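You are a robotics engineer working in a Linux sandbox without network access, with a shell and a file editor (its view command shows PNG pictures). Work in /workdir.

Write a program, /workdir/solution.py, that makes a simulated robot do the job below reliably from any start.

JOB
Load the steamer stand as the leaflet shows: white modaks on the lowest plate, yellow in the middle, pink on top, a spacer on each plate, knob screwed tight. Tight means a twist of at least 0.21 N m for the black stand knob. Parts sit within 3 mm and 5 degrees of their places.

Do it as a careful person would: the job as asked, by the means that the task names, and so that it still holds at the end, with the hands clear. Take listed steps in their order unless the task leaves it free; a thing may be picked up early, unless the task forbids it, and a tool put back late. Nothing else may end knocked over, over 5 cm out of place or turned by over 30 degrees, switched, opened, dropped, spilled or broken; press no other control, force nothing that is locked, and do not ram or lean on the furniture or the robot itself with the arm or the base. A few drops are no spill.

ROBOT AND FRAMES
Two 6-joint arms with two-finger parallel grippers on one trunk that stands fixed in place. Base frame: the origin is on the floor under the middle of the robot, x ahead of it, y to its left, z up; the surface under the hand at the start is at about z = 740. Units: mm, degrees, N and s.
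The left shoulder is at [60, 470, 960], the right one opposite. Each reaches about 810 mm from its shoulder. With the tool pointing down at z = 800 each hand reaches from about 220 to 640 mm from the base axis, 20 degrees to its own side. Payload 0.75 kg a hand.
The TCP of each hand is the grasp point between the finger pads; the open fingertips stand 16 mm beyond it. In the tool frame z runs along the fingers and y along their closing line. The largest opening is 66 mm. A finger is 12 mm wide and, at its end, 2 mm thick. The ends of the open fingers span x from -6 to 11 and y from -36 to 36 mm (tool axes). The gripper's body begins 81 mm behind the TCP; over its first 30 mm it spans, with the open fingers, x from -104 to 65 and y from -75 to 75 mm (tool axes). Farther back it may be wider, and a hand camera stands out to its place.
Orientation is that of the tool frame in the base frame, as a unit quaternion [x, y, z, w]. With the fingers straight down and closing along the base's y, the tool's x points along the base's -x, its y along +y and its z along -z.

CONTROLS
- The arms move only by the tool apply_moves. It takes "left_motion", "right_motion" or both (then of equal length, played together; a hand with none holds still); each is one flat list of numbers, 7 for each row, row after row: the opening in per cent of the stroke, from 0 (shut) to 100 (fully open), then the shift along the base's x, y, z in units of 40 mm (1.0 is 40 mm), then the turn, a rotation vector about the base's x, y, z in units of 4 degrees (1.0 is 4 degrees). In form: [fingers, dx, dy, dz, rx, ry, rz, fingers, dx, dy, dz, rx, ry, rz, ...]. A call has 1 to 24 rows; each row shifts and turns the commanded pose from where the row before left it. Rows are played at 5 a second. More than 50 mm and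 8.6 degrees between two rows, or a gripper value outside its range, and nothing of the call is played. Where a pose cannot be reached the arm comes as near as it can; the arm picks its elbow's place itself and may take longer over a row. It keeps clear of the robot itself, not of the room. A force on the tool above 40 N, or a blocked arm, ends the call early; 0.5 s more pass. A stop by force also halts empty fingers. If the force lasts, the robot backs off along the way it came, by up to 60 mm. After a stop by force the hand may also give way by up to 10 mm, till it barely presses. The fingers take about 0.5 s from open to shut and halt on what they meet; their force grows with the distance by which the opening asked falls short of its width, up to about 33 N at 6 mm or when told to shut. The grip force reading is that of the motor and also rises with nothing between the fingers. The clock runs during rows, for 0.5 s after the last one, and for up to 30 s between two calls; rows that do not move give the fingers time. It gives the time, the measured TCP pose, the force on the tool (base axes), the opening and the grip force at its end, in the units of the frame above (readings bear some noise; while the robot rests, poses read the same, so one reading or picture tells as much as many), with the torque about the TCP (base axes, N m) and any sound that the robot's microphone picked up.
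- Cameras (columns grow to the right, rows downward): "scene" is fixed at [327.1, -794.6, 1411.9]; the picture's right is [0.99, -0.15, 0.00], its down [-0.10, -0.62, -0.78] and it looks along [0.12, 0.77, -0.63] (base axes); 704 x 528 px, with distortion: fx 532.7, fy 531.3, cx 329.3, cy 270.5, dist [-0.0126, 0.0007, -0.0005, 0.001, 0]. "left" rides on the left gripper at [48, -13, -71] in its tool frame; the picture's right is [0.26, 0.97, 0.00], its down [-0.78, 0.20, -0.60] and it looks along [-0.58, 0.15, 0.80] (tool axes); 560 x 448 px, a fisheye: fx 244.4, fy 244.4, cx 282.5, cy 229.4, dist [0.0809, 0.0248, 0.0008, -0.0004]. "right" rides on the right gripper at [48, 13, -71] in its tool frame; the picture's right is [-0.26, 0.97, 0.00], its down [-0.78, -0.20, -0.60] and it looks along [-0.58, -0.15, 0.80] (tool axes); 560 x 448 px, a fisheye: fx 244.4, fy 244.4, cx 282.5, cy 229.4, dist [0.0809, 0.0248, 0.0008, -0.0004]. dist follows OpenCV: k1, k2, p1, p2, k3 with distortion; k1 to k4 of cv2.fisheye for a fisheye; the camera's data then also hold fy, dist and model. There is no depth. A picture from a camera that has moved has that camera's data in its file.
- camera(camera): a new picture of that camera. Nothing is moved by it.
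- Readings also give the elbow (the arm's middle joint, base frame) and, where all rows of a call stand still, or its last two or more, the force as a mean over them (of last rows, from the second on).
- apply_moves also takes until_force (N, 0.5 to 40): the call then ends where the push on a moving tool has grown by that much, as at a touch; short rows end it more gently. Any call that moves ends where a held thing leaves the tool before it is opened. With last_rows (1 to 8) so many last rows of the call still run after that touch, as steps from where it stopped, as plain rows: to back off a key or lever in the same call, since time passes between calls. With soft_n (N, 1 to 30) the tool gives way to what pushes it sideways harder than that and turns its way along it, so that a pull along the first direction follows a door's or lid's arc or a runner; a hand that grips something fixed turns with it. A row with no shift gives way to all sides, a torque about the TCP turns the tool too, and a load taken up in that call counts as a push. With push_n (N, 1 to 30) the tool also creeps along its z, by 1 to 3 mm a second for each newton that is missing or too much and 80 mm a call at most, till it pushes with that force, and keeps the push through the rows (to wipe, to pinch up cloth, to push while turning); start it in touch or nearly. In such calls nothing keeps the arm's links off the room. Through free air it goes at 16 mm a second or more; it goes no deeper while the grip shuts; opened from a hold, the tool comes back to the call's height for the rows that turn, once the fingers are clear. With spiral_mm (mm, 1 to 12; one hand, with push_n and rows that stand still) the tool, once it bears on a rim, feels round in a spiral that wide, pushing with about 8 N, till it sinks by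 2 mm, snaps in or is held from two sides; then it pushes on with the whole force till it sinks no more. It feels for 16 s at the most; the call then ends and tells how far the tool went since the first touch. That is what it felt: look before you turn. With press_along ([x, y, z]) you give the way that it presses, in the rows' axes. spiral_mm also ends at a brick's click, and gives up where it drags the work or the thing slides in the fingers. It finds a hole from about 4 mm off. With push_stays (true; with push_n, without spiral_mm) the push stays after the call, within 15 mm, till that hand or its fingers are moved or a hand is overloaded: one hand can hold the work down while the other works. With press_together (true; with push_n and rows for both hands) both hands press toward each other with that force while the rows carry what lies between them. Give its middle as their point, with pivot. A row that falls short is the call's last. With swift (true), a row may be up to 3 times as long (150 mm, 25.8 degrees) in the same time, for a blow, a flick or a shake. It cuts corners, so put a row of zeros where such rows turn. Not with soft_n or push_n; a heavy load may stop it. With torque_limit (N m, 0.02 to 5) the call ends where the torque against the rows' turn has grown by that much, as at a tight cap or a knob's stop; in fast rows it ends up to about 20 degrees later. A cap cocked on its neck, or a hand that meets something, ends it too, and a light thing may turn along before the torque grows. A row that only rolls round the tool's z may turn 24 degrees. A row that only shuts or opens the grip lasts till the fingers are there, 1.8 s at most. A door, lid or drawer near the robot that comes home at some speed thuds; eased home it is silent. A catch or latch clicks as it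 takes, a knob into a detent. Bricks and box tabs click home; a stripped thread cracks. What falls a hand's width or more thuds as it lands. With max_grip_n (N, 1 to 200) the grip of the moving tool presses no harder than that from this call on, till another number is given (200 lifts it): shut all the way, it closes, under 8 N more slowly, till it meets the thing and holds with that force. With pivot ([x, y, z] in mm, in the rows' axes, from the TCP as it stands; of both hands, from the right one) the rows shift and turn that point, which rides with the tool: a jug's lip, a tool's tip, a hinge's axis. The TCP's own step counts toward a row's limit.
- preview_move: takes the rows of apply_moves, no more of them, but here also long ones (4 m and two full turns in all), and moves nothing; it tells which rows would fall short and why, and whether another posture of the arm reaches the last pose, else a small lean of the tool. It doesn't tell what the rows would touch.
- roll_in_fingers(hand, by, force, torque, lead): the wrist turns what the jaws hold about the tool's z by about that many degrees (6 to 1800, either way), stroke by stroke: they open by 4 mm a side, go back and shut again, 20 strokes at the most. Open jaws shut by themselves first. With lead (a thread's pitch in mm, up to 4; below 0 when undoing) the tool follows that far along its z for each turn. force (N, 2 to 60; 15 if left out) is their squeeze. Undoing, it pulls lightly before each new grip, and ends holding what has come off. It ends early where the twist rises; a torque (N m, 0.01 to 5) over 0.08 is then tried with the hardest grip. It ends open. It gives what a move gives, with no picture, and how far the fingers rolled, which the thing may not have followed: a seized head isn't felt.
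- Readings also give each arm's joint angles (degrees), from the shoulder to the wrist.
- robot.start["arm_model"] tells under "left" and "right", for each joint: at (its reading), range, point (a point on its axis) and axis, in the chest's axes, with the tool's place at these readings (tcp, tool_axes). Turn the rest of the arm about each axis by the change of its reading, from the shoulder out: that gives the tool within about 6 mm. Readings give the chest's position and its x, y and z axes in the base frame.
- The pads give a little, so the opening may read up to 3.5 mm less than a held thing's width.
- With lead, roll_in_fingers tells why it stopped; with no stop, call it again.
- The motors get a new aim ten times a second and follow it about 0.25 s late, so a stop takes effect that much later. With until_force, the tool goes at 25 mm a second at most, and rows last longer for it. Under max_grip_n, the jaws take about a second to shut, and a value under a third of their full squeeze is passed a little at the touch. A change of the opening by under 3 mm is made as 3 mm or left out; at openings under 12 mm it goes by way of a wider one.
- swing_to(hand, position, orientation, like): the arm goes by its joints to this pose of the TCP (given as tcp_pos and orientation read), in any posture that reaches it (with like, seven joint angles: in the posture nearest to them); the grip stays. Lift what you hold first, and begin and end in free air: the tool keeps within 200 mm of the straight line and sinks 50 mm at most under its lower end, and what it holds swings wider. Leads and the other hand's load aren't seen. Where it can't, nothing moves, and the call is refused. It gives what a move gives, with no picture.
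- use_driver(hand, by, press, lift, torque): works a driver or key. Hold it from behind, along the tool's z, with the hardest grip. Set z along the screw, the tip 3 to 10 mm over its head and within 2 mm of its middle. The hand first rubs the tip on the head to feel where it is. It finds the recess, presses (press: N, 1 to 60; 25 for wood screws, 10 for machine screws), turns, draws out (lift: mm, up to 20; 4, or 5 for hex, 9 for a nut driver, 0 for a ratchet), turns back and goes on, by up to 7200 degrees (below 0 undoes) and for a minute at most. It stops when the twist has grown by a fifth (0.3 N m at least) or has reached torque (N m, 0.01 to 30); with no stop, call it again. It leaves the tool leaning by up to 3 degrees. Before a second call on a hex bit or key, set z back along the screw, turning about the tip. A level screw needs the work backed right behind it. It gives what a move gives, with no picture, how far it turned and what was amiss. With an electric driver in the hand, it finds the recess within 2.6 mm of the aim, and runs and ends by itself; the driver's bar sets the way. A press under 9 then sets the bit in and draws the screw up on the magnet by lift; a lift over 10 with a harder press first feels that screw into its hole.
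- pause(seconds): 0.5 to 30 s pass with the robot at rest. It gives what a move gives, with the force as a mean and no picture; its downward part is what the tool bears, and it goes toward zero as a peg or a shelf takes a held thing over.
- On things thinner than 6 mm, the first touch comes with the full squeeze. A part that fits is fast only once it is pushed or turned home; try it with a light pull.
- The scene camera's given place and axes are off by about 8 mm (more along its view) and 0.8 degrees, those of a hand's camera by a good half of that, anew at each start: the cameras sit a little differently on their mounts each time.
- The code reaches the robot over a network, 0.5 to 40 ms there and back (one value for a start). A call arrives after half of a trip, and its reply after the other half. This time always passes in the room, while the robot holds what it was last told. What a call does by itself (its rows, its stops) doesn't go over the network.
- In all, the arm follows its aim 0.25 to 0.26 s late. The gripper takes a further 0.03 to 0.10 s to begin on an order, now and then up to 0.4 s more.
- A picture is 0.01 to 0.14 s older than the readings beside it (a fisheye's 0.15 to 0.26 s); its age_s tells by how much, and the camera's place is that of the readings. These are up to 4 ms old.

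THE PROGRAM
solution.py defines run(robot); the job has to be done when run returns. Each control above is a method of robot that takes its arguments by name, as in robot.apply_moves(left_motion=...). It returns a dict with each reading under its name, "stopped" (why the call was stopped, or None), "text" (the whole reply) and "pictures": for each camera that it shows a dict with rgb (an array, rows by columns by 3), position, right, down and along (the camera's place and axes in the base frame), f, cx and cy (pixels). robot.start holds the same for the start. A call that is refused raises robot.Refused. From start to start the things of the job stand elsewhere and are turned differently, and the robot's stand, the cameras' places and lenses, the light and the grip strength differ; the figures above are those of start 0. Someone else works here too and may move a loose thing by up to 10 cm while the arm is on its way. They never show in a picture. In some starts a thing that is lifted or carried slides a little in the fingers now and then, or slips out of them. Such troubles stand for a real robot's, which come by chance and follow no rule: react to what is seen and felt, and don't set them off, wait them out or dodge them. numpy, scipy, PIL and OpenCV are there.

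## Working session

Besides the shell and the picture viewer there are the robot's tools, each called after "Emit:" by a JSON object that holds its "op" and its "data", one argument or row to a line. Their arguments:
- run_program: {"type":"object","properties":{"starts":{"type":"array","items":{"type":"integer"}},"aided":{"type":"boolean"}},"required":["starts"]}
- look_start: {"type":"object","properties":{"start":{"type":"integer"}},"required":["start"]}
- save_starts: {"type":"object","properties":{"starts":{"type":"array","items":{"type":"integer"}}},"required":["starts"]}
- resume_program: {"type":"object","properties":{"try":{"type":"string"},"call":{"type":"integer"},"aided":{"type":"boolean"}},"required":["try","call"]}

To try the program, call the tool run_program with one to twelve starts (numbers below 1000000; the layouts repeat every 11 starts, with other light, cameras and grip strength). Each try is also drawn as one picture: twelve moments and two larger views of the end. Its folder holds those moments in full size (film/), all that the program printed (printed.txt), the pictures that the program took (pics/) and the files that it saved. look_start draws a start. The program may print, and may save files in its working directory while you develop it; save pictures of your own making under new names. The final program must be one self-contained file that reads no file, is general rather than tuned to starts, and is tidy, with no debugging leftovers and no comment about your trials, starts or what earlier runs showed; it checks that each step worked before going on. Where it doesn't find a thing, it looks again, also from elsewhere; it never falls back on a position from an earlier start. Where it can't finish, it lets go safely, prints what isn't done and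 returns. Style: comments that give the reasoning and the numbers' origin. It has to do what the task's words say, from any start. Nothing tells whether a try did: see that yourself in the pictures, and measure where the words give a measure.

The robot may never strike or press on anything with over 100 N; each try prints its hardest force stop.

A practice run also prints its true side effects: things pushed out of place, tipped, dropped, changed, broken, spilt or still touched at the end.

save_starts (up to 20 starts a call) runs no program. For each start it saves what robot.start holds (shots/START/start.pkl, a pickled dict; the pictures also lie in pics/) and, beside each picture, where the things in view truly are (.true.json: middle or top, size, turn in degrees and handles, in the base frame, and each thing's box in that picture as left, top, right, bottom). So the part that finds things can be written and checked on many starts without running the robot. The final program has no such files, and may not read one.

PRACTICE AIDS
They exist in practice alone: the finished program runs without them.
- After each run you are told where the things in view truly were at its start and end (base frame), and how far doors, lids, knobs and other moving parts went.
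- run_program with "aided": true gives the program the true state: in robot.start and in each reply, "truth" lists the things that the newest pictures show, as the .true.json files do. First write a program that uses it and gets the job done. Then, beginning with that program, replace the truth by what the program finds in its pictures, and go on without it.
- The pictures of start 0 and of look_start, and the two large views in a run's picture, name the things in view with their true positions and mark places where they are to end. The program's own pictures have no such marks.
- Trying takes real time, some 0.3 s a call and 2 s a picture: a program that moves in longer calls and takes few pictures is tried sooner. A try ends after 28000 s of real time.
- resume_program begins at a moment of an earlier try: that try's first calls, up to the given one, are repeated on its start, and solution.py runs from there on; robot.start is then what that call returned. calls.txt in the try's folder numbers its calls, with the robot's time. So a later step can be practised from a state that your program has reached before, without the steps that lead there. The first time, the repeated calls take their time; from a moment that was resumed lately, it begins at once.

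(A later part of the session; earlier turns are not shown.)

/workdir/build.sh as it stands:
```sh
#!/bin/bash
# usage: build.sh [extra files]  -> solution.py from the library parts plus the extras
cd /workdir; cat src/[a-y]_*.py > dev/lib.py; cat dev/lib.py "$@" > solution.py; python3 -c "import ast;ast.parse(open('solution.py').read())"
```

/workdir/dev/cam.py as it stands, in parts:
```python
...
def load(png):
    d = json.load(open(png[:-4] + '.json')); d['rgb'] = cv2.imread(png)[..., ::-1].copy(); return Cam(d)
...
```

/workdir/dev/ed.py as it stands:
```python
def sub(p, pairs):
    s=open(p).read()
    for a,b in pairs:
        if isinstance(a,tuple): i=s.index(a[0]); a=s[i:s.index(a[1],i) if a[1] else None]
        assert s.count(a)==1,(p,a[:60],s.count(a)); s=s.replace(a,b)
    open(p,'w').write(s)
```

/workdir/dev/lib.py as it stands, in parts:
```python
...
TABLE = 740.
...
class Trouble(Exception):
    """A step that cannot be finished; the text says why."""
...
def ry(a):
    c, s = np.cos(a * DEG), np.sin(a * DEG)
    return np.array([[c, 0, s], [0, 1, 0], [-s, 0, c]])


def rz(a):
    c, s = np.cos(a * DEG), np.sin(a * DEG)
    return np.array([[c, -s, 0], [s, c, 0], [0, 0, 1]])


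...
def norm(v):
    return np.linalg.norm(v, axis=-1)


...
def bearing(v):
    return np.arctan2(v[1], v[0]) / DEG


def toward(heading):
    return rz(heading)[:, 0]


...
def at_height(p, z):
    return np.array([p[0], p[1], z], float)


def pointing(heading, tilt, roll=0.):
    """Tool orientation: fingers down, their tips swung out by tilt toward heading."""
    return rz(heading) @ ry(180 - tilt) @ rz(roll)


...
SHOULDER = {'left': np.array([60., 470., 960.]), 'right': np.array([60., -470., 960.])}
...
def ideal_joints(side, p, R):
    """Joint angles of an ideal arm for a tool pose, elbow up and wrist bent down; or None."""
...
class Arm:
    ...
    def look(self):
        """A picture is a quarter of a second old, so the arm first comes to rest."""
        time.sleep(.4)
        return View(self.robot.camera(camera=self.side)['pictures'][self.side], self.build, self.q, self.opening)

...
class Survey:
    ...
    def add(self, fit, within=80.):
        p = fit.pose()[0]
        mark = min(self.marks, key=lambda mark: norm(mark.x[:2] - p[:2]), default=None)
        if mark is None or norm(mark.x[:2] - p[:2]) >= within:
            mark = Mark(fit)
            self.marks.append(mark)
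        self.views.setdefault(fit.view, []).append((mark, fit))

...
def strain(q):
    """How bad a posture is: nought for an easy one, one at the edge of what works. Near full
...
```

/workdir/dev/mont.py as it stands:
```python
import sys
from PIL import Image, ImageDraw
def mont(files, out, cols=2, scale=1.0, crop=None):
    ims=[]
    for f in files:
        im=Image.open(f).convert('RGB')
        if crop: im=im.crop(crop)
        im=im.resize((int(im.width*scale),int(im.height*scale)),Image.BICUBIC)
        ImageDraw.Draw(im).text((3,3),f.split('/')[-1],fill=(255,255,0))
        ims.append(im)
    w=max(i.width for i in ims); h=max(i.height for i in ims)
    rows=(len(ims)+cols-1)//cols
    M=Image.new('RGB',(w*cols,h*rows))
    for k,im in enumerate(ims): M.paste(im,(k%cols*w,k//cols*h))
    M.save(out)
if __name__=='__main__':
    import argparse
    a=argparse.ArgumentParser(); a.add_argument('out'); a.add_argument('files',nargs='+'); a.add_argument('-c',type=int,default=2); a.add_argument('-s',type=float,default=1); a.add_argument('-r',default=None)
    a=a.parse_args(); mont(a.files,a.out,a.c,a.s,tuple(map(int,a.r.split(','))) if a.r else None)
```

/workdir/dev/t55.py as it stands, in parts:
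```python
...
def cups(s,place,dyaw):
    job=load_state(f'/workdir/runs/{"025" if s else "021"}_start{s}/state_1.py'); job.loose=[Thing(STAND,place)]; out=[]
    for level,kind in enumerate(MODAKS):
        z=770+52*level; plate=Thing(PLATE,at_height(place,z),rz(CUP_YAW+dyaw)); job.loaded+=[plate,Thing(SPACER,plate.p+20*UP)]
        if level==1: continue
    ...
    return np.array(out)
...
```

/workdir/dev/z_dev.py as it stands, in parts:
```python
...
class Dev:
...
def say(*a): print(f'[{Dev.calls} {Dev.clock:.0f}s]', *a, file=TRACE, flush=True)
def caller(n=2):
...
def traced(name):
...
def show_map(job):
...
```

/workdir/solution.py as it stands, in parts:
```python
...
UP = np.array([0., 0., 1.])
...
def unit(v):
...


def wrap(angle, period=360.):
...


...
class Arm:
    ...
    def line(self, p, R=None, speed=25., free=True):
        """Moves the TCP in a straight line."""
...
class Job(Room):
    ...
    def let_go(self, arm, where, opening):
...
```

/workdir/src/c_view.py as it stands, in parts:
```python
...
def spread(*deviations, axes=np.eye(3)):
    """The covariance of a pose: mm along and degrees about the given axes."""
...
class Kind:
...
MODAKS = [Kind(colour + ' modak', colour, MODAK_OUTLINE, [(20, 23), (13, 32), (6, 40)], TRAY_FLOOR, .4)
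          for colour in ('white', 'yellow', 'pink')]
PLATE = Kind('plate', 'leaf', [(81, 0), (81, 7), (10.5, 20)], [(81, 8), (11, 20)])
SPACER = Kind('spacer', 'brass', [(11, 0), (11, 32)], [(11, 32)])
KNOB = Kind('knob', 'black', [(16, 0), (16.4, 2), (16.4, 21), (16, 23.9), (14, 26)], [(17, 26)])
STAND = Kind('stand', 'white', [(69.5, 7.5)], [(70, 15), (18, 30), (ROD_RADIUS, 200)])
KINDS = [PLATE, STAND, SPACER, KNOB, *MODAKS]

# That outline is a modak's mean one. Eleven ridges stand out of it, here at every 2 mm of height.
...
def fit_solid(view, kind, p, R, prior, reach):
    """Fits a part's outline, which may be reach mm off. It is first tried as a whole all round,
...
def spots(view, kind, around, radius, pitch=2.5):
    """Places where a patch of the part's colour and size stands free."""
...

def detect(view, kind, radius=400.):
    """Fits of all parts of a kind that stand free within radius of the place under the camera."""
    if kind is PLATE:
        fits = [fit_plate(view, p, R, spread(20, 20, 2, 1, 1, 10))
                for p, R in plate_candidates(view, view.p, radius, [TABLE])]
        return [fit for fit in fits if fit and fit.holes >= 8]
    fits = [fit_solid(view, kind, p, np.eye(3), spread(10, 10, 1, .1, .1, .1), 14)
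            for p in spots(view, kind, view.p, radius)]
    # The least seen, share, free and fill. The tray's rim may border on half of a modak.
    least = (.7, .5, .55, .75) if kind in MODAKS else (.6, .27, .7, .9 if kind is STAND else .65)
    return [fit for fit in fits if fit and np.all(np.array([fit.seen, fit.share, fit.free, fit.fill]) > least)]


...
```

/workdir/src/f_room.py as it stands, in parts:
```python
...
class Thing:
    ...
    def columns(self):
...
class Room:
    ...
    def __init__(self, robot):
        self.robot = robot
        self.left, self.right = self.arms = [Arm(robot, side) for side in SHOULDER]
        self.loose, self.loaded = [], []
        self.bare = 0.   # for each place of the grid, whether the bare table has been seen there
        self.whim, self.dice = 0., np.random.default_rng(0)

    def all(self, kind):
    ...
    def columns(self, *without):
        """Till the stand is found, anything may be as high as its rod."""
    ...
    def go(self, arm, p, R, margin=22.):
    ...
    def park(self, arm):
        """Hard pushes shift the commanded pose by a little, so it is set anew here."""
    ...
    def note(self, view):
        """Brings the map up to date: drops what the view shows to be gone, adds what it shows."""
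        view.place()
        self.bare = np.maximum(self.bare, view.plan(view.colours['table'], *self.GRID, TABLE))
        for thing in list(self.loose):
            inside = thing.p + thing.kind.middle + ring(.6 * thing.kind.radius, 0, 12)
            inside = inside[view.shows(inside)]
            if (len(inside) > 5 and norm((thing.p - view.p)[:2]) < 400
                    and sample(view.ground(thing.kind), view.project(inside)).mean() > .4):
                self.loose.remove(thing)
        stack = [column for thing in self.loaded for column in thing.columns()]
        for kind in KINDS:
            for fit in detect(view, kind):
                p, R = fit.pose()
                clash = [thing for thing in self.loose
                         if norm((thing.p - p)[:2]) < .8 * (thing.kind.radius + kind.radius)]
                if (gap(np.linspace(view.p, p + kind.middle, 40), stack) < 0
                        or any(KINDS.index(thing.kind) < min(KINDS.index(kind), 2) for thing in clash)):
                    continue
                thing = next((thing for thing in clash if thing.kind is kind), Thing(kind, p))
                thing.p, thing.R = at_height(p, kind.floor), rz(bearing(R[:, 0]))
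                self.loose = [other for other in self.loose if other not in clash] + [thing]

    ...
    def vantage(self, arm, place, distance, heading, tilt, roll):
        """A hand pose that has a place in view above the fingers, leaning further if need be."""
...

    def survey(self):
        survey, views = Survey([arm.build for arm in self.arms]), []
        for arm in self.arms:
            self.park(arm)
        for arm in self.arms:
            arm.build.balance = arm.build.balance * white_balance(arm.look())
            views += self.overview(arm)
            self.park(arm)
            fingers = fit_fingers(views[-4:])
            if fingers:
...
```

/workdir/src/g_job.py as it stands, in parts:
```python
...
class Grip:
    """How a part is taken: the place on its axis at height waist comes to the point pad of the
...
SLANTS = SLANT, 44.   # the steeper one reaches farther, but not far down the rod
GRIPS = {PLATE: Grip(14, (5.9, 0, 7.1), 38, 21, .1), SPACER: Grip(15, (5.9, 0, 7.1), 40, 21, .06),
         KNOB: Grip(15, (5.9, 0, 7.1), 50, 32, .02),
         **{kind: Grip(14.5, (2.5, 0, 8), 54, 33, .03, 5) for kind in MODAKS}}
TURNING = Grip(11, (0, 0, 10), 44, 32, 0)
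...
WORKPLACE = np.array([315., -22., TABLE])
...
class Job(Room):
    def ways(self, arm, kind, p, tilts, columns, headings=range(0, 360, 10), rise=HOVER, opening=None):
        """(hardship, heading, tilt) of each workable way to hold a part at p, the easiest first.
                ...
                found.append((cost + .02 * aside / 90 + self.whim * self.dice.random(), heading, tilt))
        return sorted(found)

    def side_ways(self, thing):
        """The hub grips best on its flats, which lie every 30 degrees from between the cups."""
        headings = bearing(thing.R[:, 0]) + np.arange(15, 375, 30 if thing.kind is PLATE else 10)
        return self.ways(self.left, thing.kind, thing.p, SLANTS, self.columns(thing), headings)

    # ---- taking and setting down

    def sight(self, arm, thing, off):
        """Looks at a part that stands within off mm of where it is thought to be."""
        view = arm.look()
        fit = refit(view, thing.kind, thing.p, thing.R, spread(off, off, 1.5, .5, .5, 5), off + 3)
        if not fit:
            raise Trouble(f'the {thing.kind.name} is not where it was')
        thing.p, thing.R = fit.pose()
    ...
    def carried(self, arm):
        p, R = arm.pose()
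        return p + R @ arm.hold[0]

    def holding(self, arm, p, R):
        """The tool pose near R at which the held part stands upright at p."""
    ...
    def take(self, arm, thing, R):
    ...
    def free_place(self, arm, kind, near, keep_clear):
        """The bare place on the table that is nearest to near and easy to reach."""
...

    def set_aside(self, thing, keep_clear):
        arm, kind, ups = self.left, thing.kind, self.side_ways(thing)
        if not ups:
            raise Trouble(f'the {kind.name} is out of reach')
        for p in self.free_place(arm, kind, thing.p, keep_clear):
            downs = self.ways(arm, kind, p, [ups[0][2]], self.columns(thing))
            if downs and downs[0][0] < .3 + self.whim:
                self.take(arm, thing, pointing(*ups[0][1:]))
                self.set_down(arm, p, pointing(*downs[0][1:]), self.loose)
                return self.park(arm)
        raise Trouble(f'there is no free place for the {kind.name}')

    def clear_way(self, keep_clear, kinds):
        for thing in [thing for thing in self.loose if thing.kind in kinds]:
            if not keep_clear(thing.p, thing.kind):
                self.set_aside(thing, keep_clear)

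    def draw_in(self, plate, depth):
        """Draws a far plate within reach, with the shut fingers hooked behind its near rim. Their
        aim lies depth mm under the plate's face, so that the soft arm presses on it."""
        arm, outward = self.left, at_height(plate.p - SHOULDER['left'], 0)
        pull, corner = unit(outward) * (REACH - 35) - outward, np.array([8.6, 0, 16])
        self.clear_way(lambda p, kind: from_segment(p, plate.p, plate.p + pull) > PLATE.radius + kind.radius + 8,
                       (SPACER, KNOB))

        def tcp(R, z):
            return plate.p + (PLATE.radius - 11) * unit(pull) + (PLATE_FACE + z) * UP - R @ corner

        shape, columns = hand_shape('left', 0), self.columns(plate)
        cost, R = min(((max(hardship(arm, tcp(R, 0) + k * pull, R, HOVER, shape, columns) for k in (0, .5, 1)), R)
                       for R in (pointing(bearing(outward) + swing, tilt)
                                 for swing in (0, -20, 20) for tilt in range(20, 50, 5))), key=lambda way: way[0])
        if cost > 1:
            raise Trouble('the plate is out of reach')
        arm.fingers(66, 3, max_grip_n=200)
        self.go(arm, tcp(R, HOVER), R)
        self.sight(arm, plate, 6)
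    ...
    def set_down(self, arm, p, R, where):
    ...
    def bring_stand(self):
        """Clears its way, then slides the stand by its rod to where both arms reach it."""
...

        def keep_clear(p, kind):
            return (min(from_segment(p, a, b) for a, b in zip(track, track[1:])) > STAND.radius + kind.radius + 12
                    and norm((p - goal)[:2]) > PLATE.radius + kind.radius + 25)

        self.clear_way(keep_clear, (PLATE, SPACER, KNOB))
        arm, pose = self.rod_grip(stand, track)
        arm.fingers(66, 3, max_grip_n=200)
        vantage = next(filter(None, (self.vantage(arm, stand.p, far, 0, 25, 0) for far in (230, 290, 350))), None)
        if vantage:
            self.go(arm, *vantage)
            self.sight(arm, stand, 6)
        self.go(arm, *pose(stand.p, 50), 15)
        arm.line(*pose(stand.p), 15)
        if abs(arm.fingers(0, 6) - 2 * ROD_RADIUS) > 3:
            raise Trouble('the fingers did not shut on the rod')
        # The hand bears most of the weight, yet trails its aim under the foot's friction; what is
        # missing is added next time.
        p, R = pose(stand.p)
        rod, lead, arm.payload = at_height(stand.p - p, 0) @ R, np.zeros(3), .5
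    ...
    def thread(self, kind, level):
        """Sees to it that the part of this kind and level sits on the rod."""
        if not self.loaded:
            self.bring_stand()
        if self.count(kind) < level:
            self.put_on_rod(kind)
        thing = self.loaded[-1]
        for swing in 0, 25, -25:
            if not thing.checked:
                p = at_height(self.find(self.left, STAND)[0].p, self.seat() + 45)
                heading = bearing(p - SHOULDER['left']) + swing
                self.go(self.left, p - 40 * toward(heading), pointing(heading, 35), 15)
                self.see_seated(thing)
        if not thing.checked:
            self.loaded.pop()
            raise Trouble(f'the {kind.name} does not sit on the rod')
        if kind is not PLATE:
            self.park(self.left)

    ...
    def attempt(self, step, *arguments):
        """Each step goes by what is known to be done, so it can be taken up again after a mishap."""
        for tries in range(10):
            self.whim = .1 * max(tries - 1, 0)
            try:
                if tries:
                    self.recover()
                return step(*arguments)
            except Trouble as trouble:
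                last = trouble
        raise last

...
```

```bash
cd /workdir; grep -n -B3 -A12 "right arm was stopped" runs/*/trace.txt | cut -c1-200 | grep -v settle | head -90; ls runs | wc -l
```

```text
runs/017_start0/trace.txt-6-[149 345s]    sight<take white modak [ 554.6 -230.6  744.5] lean 0.1 d [-0.2 -0.3 -0.3  0.   0.   0.1] seen 1.00 share 0.50 fill 0.91 | est-true [ 1.4 -2.2  0.5] tilt 0
runs/017_start0/trace.txt-7-[150 348s]    shut 33.1 0.7 q [  11.   56.   65.   43.   70. -111.]
runs/017_start0/trace.txt-8-[151 349s]   !! apply_moves stopped in row 1 (right hand): the held thing left the tool; the commanded pose is now the measured one ['stopped in row 1 (right hand): the hel
runs/017_start0/trace.txt:9:[151 349s] TROUBLE the right arm was stopped: stopped in row 1 (right hand): the held thing left the tool; the commanded pose is now the measured one
runs/017_start0/trace.txt-10-[152 349s] recover
runs/017_start0/trace.txt-11-[153 351s]    shut 29.9 4.5 q [  11.   56.   64.   44.   70. -111.]
runs/017_start0/trace.txt-12-[158 361s]    sink 5.9 [-1.8  0.1 -4.2] F [0.2, -0.5, -0.6]
runs/017_start0/trace.txt-13-[161 365s]    sight<set_down white modak [ 555.1 -231.9  745.2] lean 0.3 d [ 0.2 -0.9 -0.1 -0.1 -0.1  0.1] seen 1.00 share 0.67 fill 1.00 | est-true [ 1.9 -2.6  1.2] tilt 
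runs/017_start0/trace.txt-14-[161 365s] search right
runs/017_start0/trace.txt-15-[170 387s] fill white modak
runs/017_start0/trace.txt-16-[170 387s] carry_modak white modak [ 551.3 -228.   744. ] h108 t40 h138 t40 
runs/017_start0/trace.txt-17-[170 387s] take right white modak [ 551.3 -228.   744. ] h108 t40
runs/017_start0/trace.txt-18-[174 395s]    sight<take white modak [ 554.8 -230.3  744.4] lean 0.1 d [ 3.5 -2.3  0.4 -0.1 -0.1 -0.3] seen 1.00 share 0.73 fill 1.00 | est-true [ 1.6 -1.   0.4] tilt 0
runs/017_start0/trace.txt-20-[177 400s]    sight<take white modak [ 555.4 -230.2  744.4] lean 0.2 d [ 0.6  0.1  0.  -0.  -0.1  0.2] seen 1.00 share 0.50 fill 0.93 | est-true [ 2.2 -0.9  0.4] tilt 0
runs/017_start0/trace.txt-21-[178 402s]    shut 33.1 1.1 q [  12.   59.   60.   41.   75. -113.]
runs/017_start0/trace.txt-22-[179 403s]   !! apply_moves stopped in row 1 (right hand): the held thing left the tool; the commanded pose is now the measured one ['stopped in row 1 (right hand): the he
runs/017_start0/trace.txt:23:[179 403s] TROUBLE the right arm was stopped: stopped in row 1 (right hand): the held thing left the tool; the commanded pose is now the measured one
runs/017_start0/trace.txt-24-[180 403s] recover
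runs/017_start0/trace.txt-25-[181 405s]    shut 33.1 1.4 q [  12.   59.   58.   41.   76. -112.]
runs/017_start0/trace.txt-26-[186 415s]    sink 4.8 [-1.7 -0.4 -3.6] F [-8.1, -2.2, 0.1]
runs/017_start0/trace.txt-27-[189 419s]    sight<set_down white modak [ 554.  -231.1  744.9] lean 0.5 d [ 0.6 -0.7  0.2 -0.  -0.1  0.2] seen 1.00 share 0.72 fill 1.00 | est-true [ 1.8 -2.7  0.9] tilt 
runs/017_start0/trace.txt-28-[189 419s] search right
runs/017_start0/trace.txt-29-[199 442s] fill white modak
runs/017_start0/trace.txt-30-[199 442s] carry_modak white modak [ 551.8 -227.3  744. ] h108 t40 h138 t40 
runs/017_start0/trace.txt-31-[199 442s] take right white modak [ 551.8 -227.3  744. ] h108 t40
runs/017_start0/trace.txt-32-[203 450s]    sight<take white modak [ 553.7 -230.1  744.4] lean 0.1 d [ 1.8 -2.8  0.4 -0.  -0.1 -0.4] seen 1.00 share 0.66 fill 1.00 | est-true [ 1.5 -1.7  0.4] tilt 0
runs/017_start0/trace.txt-34-[209 459s]    sight<take white modak [ 553.4 -230.6  743.4] lean 0.1 d [-0.3 -0.5 -1.   0.  -0.1  0.2] seen 1.00 share 0.53 fill 0.94 | est-true [ 1.2 -2.2 -0.6] tilt 0
runs/017_start0/trace.txt-35-[210 461s]    shut 33.5 2.3 q [  12.   59.   59.   41.   76. -113.]
--
runs/018_start0/trace.txt-6-[154 351s]    sight<take white modak [ 555.  -230.7  744.5] lean 0.2 d [ 0.2 -0.4 -0.2  0.  -0.1 -0.2] seen 1.00 share 0.45 fill 0.93 | est-true [ 1.8 -2.4  0.5] tilt 0
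runs/018_start0/trace.txt-7-[155 353s]    shut 33.5 6.9 q [  11.   57.   64.   43.   71. -111.]
runs/018_start0/trace.txt-8-[156 355s]   !! apply_moves stopped in row 4 (right hand): the held thing left the tool; the commanded pose is now the measured one ['stopped in row 4 (right hand): the hel
runs/018_start0/trace.txt:9:[156 355s] TROUBLE the right arm was stopped: stopped in row 4 (right hand): the held thing left the tool; the commanded pose is now the measured one
runs/018_start0/trace.txt-10-[157 355s] recover
runs/018_start0/trace.txt-11-[158 357s]    shut 29.9 4.2 q [  11.   55.   63.   43.   73. -110.]
runs/018_start0/trace.txt-12-[163 367s]    sink 6.7 [-0.6 -0.2 -3.4] F [-1.0, 0.0, 0.5]
runs/018_start0/trace.txt-13-[167 372s]    sight<set_down white modak [ 554.6 -232.7  746.3] lean 0.1 d [-0.2 -0.9 -0.4  0.1 -0.  -0.1] seen 1.00 share 0.70 fill 1.00 | est-true [ 1.4 -3.3  2.3] tilt 
runs/018_start0/trace.txt-14-[167 372s] search right
runs/018_start0/trace.txt-15-[180 398s] fill white modak
runs/018_start0/trace.txt-16-[180 398s] carry_modak white modak [ 552.9 -228.6  744. ] h108 t40 h138 t40 
runs/018_start0/trace.txt-17-[180 398s] take right white modak [ 552.9 -228.6  744. ] h108 t40
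runs/018_start0/trace.txt-18-[185 407s]    sight<take white modak [ 554.9 -230.8  744.4] lean 0.1 d [ 2.  -2.2  0.4 -0.1 -0.   0.2] seen 1.00 share 0.61 fill 1.00 | est-true [ 1.7 -1.4  0.4] tilt 0
runs/018_start0/trace.txt-20-[192 416s]    sight<take white modak [ 554.4 -230.7  744.1] lean 0.1 d [-0.4  0.  -0.3  0.  -0.1  0. ] seen 1.00 share 0.45 fill 0.92 | est-true [ 1.2 -1.4  0.1] tilt 0
runs/018_start0/trace.txt-21-[193 418s]    shut 32.8 8.6 q [  11.   59.   61.   41.   75. -113.]
runs/018_start0/trace.txt-22-[194 420s]   !! apply_moves stopped in row 4 (right hand): the held thing left the tool; the commanded pose is now the measured one ['stopped in row 4 (right hand): the he
runs/018_start0/trace.txt:23:[194 420s] TROUBLE the right arm was stopped: stopped in row 4 (right hand): the held thing left the tool; the commanded pose is now the measured one
runs/018_start0/trace.txt-24-[195 420s] recover
runs/018_start0/trace.txt-25-[196 422s]    shut 31.3 0.1 q [  11.   56.   61.   41.   77. -112.]
runs/018_start0/trace.txt-26-[201 433s]    sink 12.3 [ -4.8  -1.7 -11.8] F [-3.0, -0.8, 1.4]
runs/018_start0/trace.txt-27-[205 438s]    sight<set_down white modak [ 552.3 -229.8  744.1] lean 0.8 d [-0.8  1.6  0.5 -0.1 -0.1  0.4] seen 1.00 share 0.50 fill 1.00 | est-true [ 1.1 -0.4  0.1] tilt 
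runs/018_start0/trace.txt-28-[205 438s] search right
runs/018_start0/trace.txt-29-[219 464s] fill white modak
runs/018_start0/trace.txt-30-[219 464s] carry_modak white modak [ 551.4 -228.2  744. ] h108 t40 h138 t40 
runs/018_start0/trace.txt-31-[219 464s] take right white modak [ 551.4 -228.2  744. ] h108 t40
runs/018_start0/trace.txt-32-[224 473s]    sight<take white modak [ 552.  -230.4  744.1] lean 0.1 d [ 0.7 -2.2  0.1 -0.1  0.  -0.2] seen 1.00 share 0.59 fill 1.00 | est-true [ 0.8 -1.   0.1] tilt 0
runs/018_start0/trace.txt-34-[228 478s]    sight<take white modak [ 552.3 -230.2  743.9] lean 0.1 d [ 0.3  0.2 -0.1 -0.  -0.  -0.6] seen 1.00 share 0.44 fill 0.91 | est-true [ 1.1 -0.8 -0.1] tilt 0
runs/018_start0/trace.txt-35-[229 481s]   !! apply_moves stopped in row 4 (right hand): the held thing left the tool; the commanded pose is now the measured one ['stopped in row 4 (right hand): the he
--
runs/018_start0/trace.txt-69-[304 600s]    sight<take white modak [ 347.6 -296.1  743.7] lean 0.0 d [ 0.1 -1.5 -0.2  0.1 -0.  -0. ] seen 1.00 share 0.28 fill 0.99 | est-true [-0.6 -0.5 -0.3] tilt 0
runs/018_start0/trace.txt-70-[305 602s]    shut 31.3 0.5 q [ 31.  27. 115.  -1.  51.   1.]
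runs/018_start0/trace.txt-71-[306 604s]   !! apply_moves stopped in row 2 (right hand): the held thing left the tool; the commanded pose is now the measured one ['stopped in row 2 (right hand): the he
runs/018_start0/trace.txt:72:[306 604s] TROUBLE the right arm was stopped: stopped in row 2 (right hand): the held thing left the tool; the commanded pose is now the measured one
runs/018_start0/trace.txt-73-Traceback (most recent call last):
runs/018_start0/trace.txt-74-  File "solution.py", line 1658, in run
runs/018_start0/trace.txt-75-    try: step(); break
runs/018_start0/trace.txt-76-         ~~~~^^
runs/018_start0/trace.txt-77-  File "solution.py", line 1653, in <lambda>
runs/018_start0/trace.txt-78-    for kind in MODAKS: steps += [lambda: job.thread(PLATE), lambda: job.thread(SPACER), lambda: job.park(job.left)] + [lambda kind=kind: job.fill(kind)] + [lambda: job.pa
runs/018_start0/trace.txt-79-                                                                                                                                          ~~~~~~~~^^^^^^
runs/018_start0/trace.txt-80-  File "solution.py", line 1620, in wrapped
runs/018_start0/trace.txt-81-    r = f(s, *a, **k)
runs/018_start0/trace.txt-82-  File "solution.py", line 1525, in fill
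runs/018_start0/trace.txt-83-    self.carry_modak(*move)
runs/018_start0/trace.txt-84-    ~~~~~~~~~~~~~~~~^^^^^^^
--
runs/018_start0/trace.txt-97-    ~~~~~~~~~~~^^^^^^^^^^^^^^^^^^^^^^^^^^^^^^^^^^^^^^^^^^^^^^^^^^^^
runs/018_start0/trace.txt-98-  File "solution.py", line 280, in follow
runs/018_start0/trace.txt-99-    raise Trouble(f'the {self.side} arm was stopped: {stopped}')
runs/018_start0/trace.txt:100:<run_path>.Trouble: the right arm was stopped: stopped in row 2 (right hand): the held thing left the tool; the commanded pose is now the measured one
115
```

```bash
cd /workdir/runs/042_start300/pics; python3 /workdir/dev/mont.py /workdir/v/m.png -c 4 -s .6 616_left.png 618_left.png 620_left.png 622_left.png 624_left.png 628_left.png 631_left.png 639_left.png 641_left.png 643_left.png 645_left.png 649_left.png 659_left.png 662_left.png 690_left.png 694_left.png
```

```text
(no output)
```

View /workdir/v/m.png

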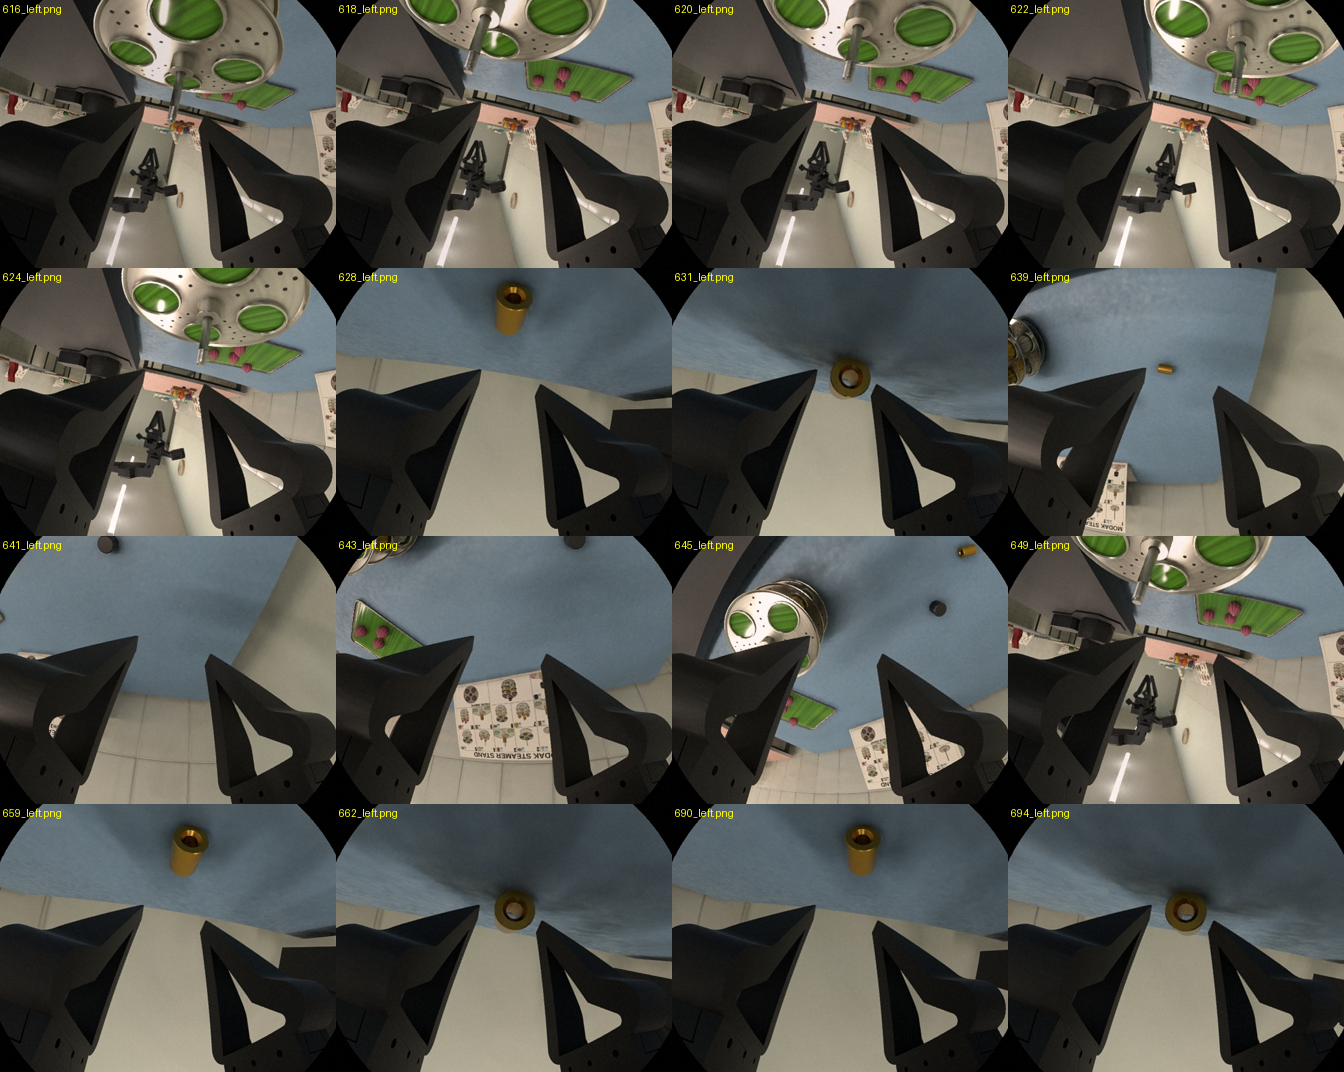

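```bash
cd /workdir; cat > dev/f1.py <<'E'
import sys,glob,json,pickle; sys.path.insert(0,'dev')
from lib import *
P=set()
for f in glob.glob('shots/*/pics/*scene.true.json'):
    T=json.load(open(f)); T=T if isinstance(T,list) else T.get('things',T)
    for t in T:
        if 'spacer' in t['name']: P.add(tuple(np.round(t['centre'][:2],-1).astype(int)))
P=np.array(sorted(P)); print(len(P),P.min(0),P.max(0), np.percentile(norm(P-SHOULDER['left'][:2]),[0,10,50,90,100]))
class A: side='left'
class B:
    def joints(s,p,R): return ideal_joints('left',p,R)
A.build=B()
pad=np.array([3,0,11.])
def cost(p,h,t,z):
    R=pointing(h,t); return max(strain(ideal_joints('left',at_height(p,TABLE+z+d)-R@pad,R)) for d in (0,48))
for r in range(250,720,30):
    p=SHOULDER['left']+r*toward(-20)
    s=''
    for phi in range(-90,90,10):
        a=min(cost(p,phi-20+k,-40,11) for k in (0,180)); b=min(cost(p,phi-20+k,50,11) for k in (0,180)); c=min(cost(p,phi-20+k,t,11) for k in (0,180) for t in range(-30,50,10))
        s+='B' if a<1 and b<1 else '-' if a<1 else '+' if b<1 else 'o' if c<1 else '.'
    print(r,s,'down -40: %.2f  +50: %.2f'%(min(cost(p,h,-40,16) for h in range(0,360,10)),min(cost(p,h,50,16) for h in range(0,360,10))))
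E
python3 dev/f1.py
```

```text
34 [270 170] [610 530] [280.17851452 349.6675381  434.16328564 501.57848784 552.26805086]
250 BBBBBB-------BBBBB down -40: 0.00  +50: 0.61
280 BBBBBB-------BBBBB down -40: 0.00  +50: 0.39
310 BBBBBBB-----BBBBBB down -40: 0.00  +50: 0.22
340 BBBBBBB-----BBBBBB down -40: 0.00  +50: 0.09
370 BBBBBBB-----BBBBBB down -40: 0.00  +50: 0.02
400 BBBBBBBB---BBBBBBB down -40: 0.00  +50: 0.00
430 BBBBBBB-----BBBBBB down -40: 0.00  +50: 0.00
460 BBBBBBBB-o-BBBBBBB down -40: 0.00  +50: 0.00
490 BBBBBBBB-o-BBBBBBB down -40: 0.00  +50: 0.00
520 BBBBBBBBBoBBBBBBBB down -40: 0.00  +50: 0.00
550 BBBBBBBBBoBBBBBBBB down -40: 0.00  +50: 0.00
580 oBBBBBBBBoBBBBBBBB down -40: 0.00  +50: 0.00
610 ..BBBBBBBoBBBBBBB. down -40: 0.00  +50: 0.00
640 ...-BBBBBoBBBBB-.. down -40: 0.00  +50: 0.00
670 .....BBBBoBBBB.... down -40: 0.00  +50: 0.00
700 ......BBB+BBB..... down -40: 0.25  +50: 0.08
```

```bash
cd /workdir; cp -r src dev/src_final_a; cat > /tmp/p1.py <<'E'
import sys; sys.path.insert(0,'dev')
from ed import sub
sub('src/c_view.py', [
("""KINDS = [PLATE, STAND, SPACER, KNOB, *MODAKS]
""", """FALLEN = Kind('fallen spacer', 'brass', [(16, 0), (16, 22)], [(20, 22)])   # on its side, along its own x
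FALLEN.cloud = (SPACER.cloud - SPACER.middle) @ ry(90) + FALLEN.middle
KINDS = [PLATE, STAND, SPACER, KNOB, *MODAKS, FALLEN]
"""),
("""def detect(view, kind, radius=400.):
""", """def fit_resting(view, kind, p):
    \"\"\"The best fit of a part that rests near p, or None. A fallen spacer may point any way.\"\"\"
    headings, play = (range(0, 180, 20), 15) if kind is FALLEN else ([0], .1)
    fits = [fit_solid(view, kind, p, rz(heading), spread(10, 10, 1, .1, .1, play), 14) for heading in headings]
    return max(filter(None, fits), key=lambda fit: fit.share, default=None)


def detect(view, kind, radius=400.):
"""),
("""    fits = [fit_solid(view, kind, p, np.eye(3), spread(10, 10, 1, .1, .1, .1), 14)
            for p in spots(view, kind, view.p, radius)]
""", """    fits = [fit_resting(view, kind, p) for p in spots(view, kind, view.p, radius)]
"""),
])
sub('src/f_room.py', [
("""        for kind in KINDS:
            for fit in detect(view, kind):
""", """        for kind in KINDS:
            # What steel mirrors may pass for a part, and an upright spacer for a fallen one.
            surer = KINDS[:-1] if kind is FALLEN else KINDS[:min(KINDS.index(kind), 2)]
            for fit in detect(view, kind):
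"""),
("""                        or any(KINDS.index(thing.kind) < min(KINDS.index(kind), 2) for thing in clash)):
""", """                        or any(thing.kind in surer for thing in clash)):
"""),
("""        self.whim, self.dice = 0., np.random.default_rng(0)
""", """        self.again, self.whim, self.dice = False, 0., np.random.default_rng(0)
"""),
("""    def survey(self):
""", """    def go_see(self, arm, place, wishes):
        \"\"\"Goes to the first of these vantages that can be had, and tells whether there is one.\"\"\"
        pose = next(filter(None, (self.vantage(arm, place, *wish) for wish in wishes)), None)
        if pose:
            self.go(arm, *pose)
        return bool(pose)

    def survey(self):
"""),
])
sub('src/g_job.py', [
("""GRIPS = {PLATE: Grip(14, (5.9, 0, 7.1), 38, 21, .1), SPACER: Grip(15, (5.9, 0, 7.1), 40, 21, .06),
         KNOB: Grip(15, (5.9, 0, 7.1), 50, 32, .02),
""", """TIPPING = -40., 50.   # a quarter turn apart; at both the hand just clears the table
GRIPS = {PLATE: Grip(14, (5.9, 0, 7.1), 38, 21, .1), SPACER: Grip(15, (5.9, 0, 7.1), 40, 21, .06),
         KNOB: Grip(15, (5.9, 0, 7.1), 50, 32, .02), FALLEN: Grip(11, (3, 0, 11), 46, 21, .06),
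"""),
(("    def side_ways(self, thing):", "    # ---- taking and setting down"), """    def side_ways(self, thing):
        \"\"\"The hub grips best on its flats, which lie every 30 degrees from between the cups. For a
        fallen spacer the hand heads along it, or a little aside where the wrist would be straight.\"\"\"
        tilts, turns = {PLATE: (SLANTS, range(15, 375, 30)),
                        FALLEN: (TIPPING, (0, -12, 12, 180, 168, 192))}.get(thing.kind, (SLANTS, range(15, 375, 10)))
        headings = bearing(thing.R[:, 0]) + np.array(turns)
        return self.ways(self.left, thing.kind, thing.p, tilts, self.columns(thing), headings)

"""),
("""        p, R = arm.pose()
        arm.held, arm.hold, arm.payload""", """        p, R = arm.pose()
        if thing.kind is FALLEN:   # the jaws have turned it square to them
            thing.R = rz(bearing(R[:, 1]) - 90)
        arm.held, arm.hold, arm.payload"""),
(("    def set_aside(self, thing, keep_clear):", "    def clear_way("), """    def set_aside(self, thing, keep_clear):
        \"\"\"Carries a part to the nearest free place. A fallen spacer is tipped upright on the way.\"\"\"
        arm, ups = self.left, self.side_ways(thing)
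        if not ups:
            raise Trouble(f'the {thing.kind.name} is out of reach')
        _, heading, tilt = ups[0]
        kind, tip = (SPACER, -90 * np.sign(tilt)) if thing.kind is FALLEN else (thing.kind, 0)
        for p in self.free_place(arm, kind, thing.p, keep_clear):
            downs = self.ways(arm, kind, p, [tilt + tip], self.columns(thing))
            if downs and downs[0][0] < .3 + self.whim:
                place = p, pointing(*downs[0][1:]), self.loose
                self.take(arm, thing, pointing(heading, tilt))
                if tip:
                    offset, R = arm.hold
                    arm.hold = offset + R @ (FALLEN.middle - ry(tip) @ SPACER.middle), R @ ry(tip)
                    thing.kind, arm.origin = SPACER, place
                self.set_down(arm, *place)
                return self.park(arm)
        raise Trouble(f'there is no free place for the {kind.name}')

    def right_spacers(self):
        \"\"\"A spacer that slips out may topple, which only a close view from straight above tells for
        sure. For a far one the hand is rolled round, so that its camera looks back.\"\"\"
        arm, wishes = self.left, [(far, 0, *way) for far in (170, 230) for way in ((15, 140), (-15, 0))]
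        for thing in self.all(SPACER) + self.all(FALLEN):
            if self.go_see(arm, thing.p, wishes):
                view = arm.look()
                fits = {kind: fit_resting(view, kind, thing.p) for kind in (SPACER, FALLEN)}
                kind = max(fits, key=lambda kind: fits[kind].share if fits[kind] else 0)
                if fits[kind] and fits[kind].share > .6:
                    thing.kind, (thing.p, thing.R) = kind, fits[kind].pose()
                    if kind is FALLEN:
                        self.set_aside(thing, lambda p, _: norm(p - WORKPLACE) > PLATE.radius + 60)
        self.park(arm)

"""),
("""        vantage = next(filter(None, (self.vantage(arm, stand.p, far, 0, 25, 0) for far in (230, 290, 350))), None)
        if vantage:
            self.go(arm, *vantage)
""", """        if self.go_see(arm, stand.p, [(far, 0, 25, 0) for far in (230, 290, 350)]):
"""),
("""        if not self.loaded:
            self.bring_stand()
""", """        if self.again:
            self.right_spacers()
        if not self.loaded:
            self.bring_stand()
"""),
("""            self.whim = .1 * max(tries - 1, 0)
            try:
                if tries:
""", """            self.again, self.whim = tries > 0, .1 * max(tries - 1, 0)
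            try:
                if self.again:
"""),
])
E
python3 /tmp/p1.py; cat dev/ed.py; diff -r dev/src_final_a src | head -150
```

```text
def sub(p, pairs):
    s=open(p).read()
    for a,b in pairs:
        if isinstance(a,tuple): i=s.index(a[0]); a=s[i:s.index(a[1],i) if a[1] else None]
        assert s.count(a)==1,(p,a[:60],s.count(a)); s=s.replace(a,b)
    open(p,'w').write(s)
diff -r dev/src_final_a/c_view.py src/c_view.py
248c248,250
< KINDS = [PLATE, STAND, SPACER, KNOB, *MODAKS]
---
> FALLEN = Kind('fallen spacer', 'brass', [(16, 0), (16, 22)], [(20, 22)])   # on its side, along its own x
> FALLEN.cloud = (SPACER.cloud - SPACER.middle) @ ry(90) + FALLEN.middle
> KINDS = [PLATE, STAND, SPACER, KNOB, *MODAKS, FALLEN]
489a492,498
> def fit_resting(view, kind, p):
>     """The best fit of a part that rests near p, or None. A fallen spacer may point any way."""
>     headings, play = (range(0, 180, 20), 15) if kind is FALLEN else ([0], .1)
>     fits = [fit_solid(view, kind, p, rz(heading), spread(10, 10, 1, .1, .1, play), 14) for heading in headings]
>     return max(filter(None, fits), key=lambda fit: fit.share, default=None)
> 
> 
496,497c505
<     fits = [fit_solid(view, kind, p, np.eye(3), spread(10, 10, 1, .1, .1, .1), 14)
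<             for p in spots(view, kind, view.p, radius)]
---
>     fits = [fit_resting(view, kind, p) for p in spots(view, kind, view.p, radius)]
diff -r dev/src_final_a/f_room.py src/f_room.py
42c42
<         self.whim, self.dice = 0., np.random.default_rng(0)
---
>         self.again, self.whim, self.dice = False, 0., np.random.default_rng(0)
89a90,91
>             # What steel mirrors may pass for a part, and an upright spacer for a fallen one.
>             surer = KINDS[:-1] if kind is FALLEN else KINDS[:min(KINDS.index(kind), 2)]
95c97
<                         or any(KINDS.index(thing.kind) < min(KINDS.index(kind), 2) for thing in clash)):
---
>                         or any(thing.kind in surer for thing in clash)):
136a139,145
> 
>     def go_see(self, arm, place, wishes):
>         """Goes to the first of these vantages that can be had, and tells whether there is one."""
>         pose = next(filter(None, (self.vantage(arm, place, *wish) for wish in wishes)), None)
>         if pose:
>             self.go(arm, *pose)
>         return bool(pose)
diff -r dev/src_final_a/g_job.py src/g_job.py
21a22
> TIPPING = -40., 50.   # a quarter turn apart; at both the hand just clears the table
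23c24
<          KNOB: Grip(15, (5.9, 0, 7.1), 50, 32, .02),
---
>          KNOB: Grip(15, (5.9, 0, 7.1), 50, 32, .02), FALLEN: Grip(11, (3, 0, 11), 46, 21, .06),
66,68c67,72
<         """The hub grips best on its flats, which lie every 30 degrees from between the cups."""
<         headings = bearing(thing.R[:, 0]) + np.arange(15, 375, 30 if thing.kind is PLATE else 10)
<         return self.ways(self.left, thing.kind, thing.p, SLANTS, self.columns(thing), headings)
---
>         """The hub grips best on its flats, which lie every 30 degrees from between the cups. For a
>         fallen spacer the hand heads along it, or a little aside where the wrist would be straight."""
>         tilts, turns = {PLATE: (SLANTS, range(15, 375, 30)),
>                         FALLEN: (TIPPING, (0, -12, 12, 180, 168, 192))}.get(thing.kind, (SLANTS, range(15, 375, 10)))
>         headings = bearing(thing.R[:, 0]) + np.array(turns)
>         return self.ways(self.left, thing.kind, thing.p, tilts, self.columns(thing), headings)
116a121,122
>         if thing.kind is FALLEN:   # the jaws have turned it square to them
>             thing.R = rz(bearing(R[:, 1]) - 90)
144c150,151
<         arm, kind, ups = self.left, thing.kind, self.side_ways(thing)
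---
>         """Carries a part to the nearest free place. A fallen spacer is tipped upright on the way."""
>         arm, ups = self.left, self.side_ways(thing)
146c153,155
<             raise Trouble(f'the {kind.name} is out of reach')
---
>             raise Trouble(f'the {thing.kind.name} is out of reach')
>         _, heading, tilt = ups[0]
>         kind, tip = (SPACER, -90 * np.sign(tilt)) if thing.kind is FALLEN else (thing.kind, 0)
148c157
<             downs = self.ways(arm, kind, p, [ups[0][2]], self.columns(thing))
---
>             downs = self.ways(arm, kind, p, [tilt + tip], self.columns(thing))
150,151c159,165
<                 self.take(arm, thing, pointing(*ups[0][1:]))
<                 self.set_down(arm, p, pointing(*downs[0][1:]), self.loose)
---
>                 place = p, pointing(*downs[0][1:]), self.loose
>                 self.take(arm, thing, pointing(heading, tilt))
>                 if tip:
>                     offset, R = arm.hold
>                     arm.hold = offset + R @ (FALLEN.middle - ry(tip) @ SPACER.middle), R @ ry(tip)
>                     thing.kind, arm.origin = SPACER, place
>                 self.set_down(arm, *place)
154a169,183
>     def right_spacers(self):
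>         """A spacer that slips out may topple, which only a close view from straight above tells for
>         sure. For a far one the hand is rolled round, so that its camera looks back."""
>         arm, wishes = self.left, [(far, 0, *way) for far in (170, 230) for way in ((15, 140), (-15, 0))]
>         for thing in self.all(SPACER) + self.all(FALLEN):
>             if self.go_see(arm, thing.p, wishes):
>                 view = arm.look()
>                 fits = {kind: fit_resting(view, kind, thing.p) for kind in (SPACER, FALLEN)}
>                 kind = max(fits, key=lambda kind: fits[kind].share if fits[kind] else 0)
>                 if fits[kind] and fits[kind].share > .6:
>                     thing.kind, (thing.p, thing.R) = kind, fits[kind].pose()
>                     if kind is FALLEN:
>                         self.set_aside(thing, lambda p, _: norm(p - WORKPLACE) > PLATE.radius + 60)
>         self.park(arm)
> 
272,274c301
<         vantage = next(filter(None, (self.vantage(arm, stand.p, far, 0, 25, 0) for far in (230, 290, 350))), None)
<         if vantage:
<             self.go(arm, *vantage)
---
>         if self.go_see(arm, stand.p, [(far, 0, 25, 0) for far in (230, 290, 350)]):
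417a445,446
>         if self.again:
>             self.right_spacers()
622c651
<             self.whim = .1 * max(tries - 1, 0)
---
>             self.again, self.whim = tries > 0, .1 * max(tries - 1, 0)
624c653
<                 if tries:
---
>                 if self.again:
```

```bash
cd /workdir; cat > dev/e10.py <<'E'
_fit_resting = fit_resting
def fit_resting(view, kind, p):
    f = _fit_resting(view, kind, p)
    if 'right_spacers' in caller() or 'dictcomp' in caller():
        if not f: say('   inspect', kind.name, 'NO FIT', p)
        else:
            q, Q = f.pose(); say('   inspect', kind.name, q, 'yaw %.0f' % bearing(Q[:, 0]), 'slant %.0f' % (np.degrees(np.arccos(unit(view.p - q)[2]))), f'seen {f.seen:.2f} share {f.share:.2f} fill {f.fill:.2f} free {f.free:.2f}', true_spacer(q))
    return f
def true_spacer(p):
    if Dev.gauge is None or not Dev.truth: return ''
    T = [(rz(Dev.gauge[0]) @ np.array(t['centre'], float) + Dev.gauge[1], t) for t in Dev.truth if 'spacer' in t['name']]
    if not T: return ''
    c, t = min(T, key=lambda ct: norm(ct[0] - p)); return f'| est-true {(p - c)[:2]} z {t["centre"][2]} tilt {t.get("tilt")} yaw {t.get("yaw")}'
_true_near = true_near
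def true_near(kind, p): return true_spacer(p) if kind is FALLEN else _true_near(kind, p)
traced('right_spacers')
RNG = np.random.default_rng(int(time.time()))
def lay(job, thing):
    arm = job.left; ups = job.side_ways(thing); _, h, t = ups[0]
    for _ in range(50):
        near = np.array([RNG.uniform(300, 680), RNG.uniform(100, 540), TABLE])
        p = next(job.free_place(arm, FALLEN, near, lambda p, k: norm(p - WORKPLACE) > 130))
        downs = [w for w in job.ways(arm, SPACER, p, [t - 90], job.columns(thing)) if w[0] < .8]
        if downs: break
    heading = downs[RNG.integers(len(downs))][1]; R = pointing(heading, t - 90)
    job.take(arm, thing, pointing(h, t))
    tcp = at_height(p, TABLE + 15) - R @ (arm.hold[0] + arm.hold[1] @ SPACER.middle)
    job.go(arm, tcp + 48 * UP, R, 15); arm.line(tcp, R, 12); job.let_go(arm, [], 46); arm.line(tcp + 48 * UP, R)
    say('LAID', p, 'heading', heading, 'off radial %.0f' % wrap(heading - bearing(p - SHOULDER['left']), 180), 'r %.0f' % norm((p - SHOULDER['left'])[:2]))
def cycle(job):
    if job.again:
        show_map(job); job.right_spacers()
        if len(job.all(SPACER)) < 3: raise Trouble('one is missing')
        return
    lay(job, job.all(SPACER)[0]); raise Trouble('laid')
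_steps = Job.steps
def steps(s):
    L = list(_steps(s)); return L[:1] + [('cycle', cycle, s)] * CYCLES + L[1:]
Job.steps = steps
CYCLES = 6
LAST = 1 + CYCLES
E
./build.sh dev/z_dev.py dev/e10.py; python3 -c "import ast;ast.parse(open('solution.py').read())"
```

```text
(no output)
```

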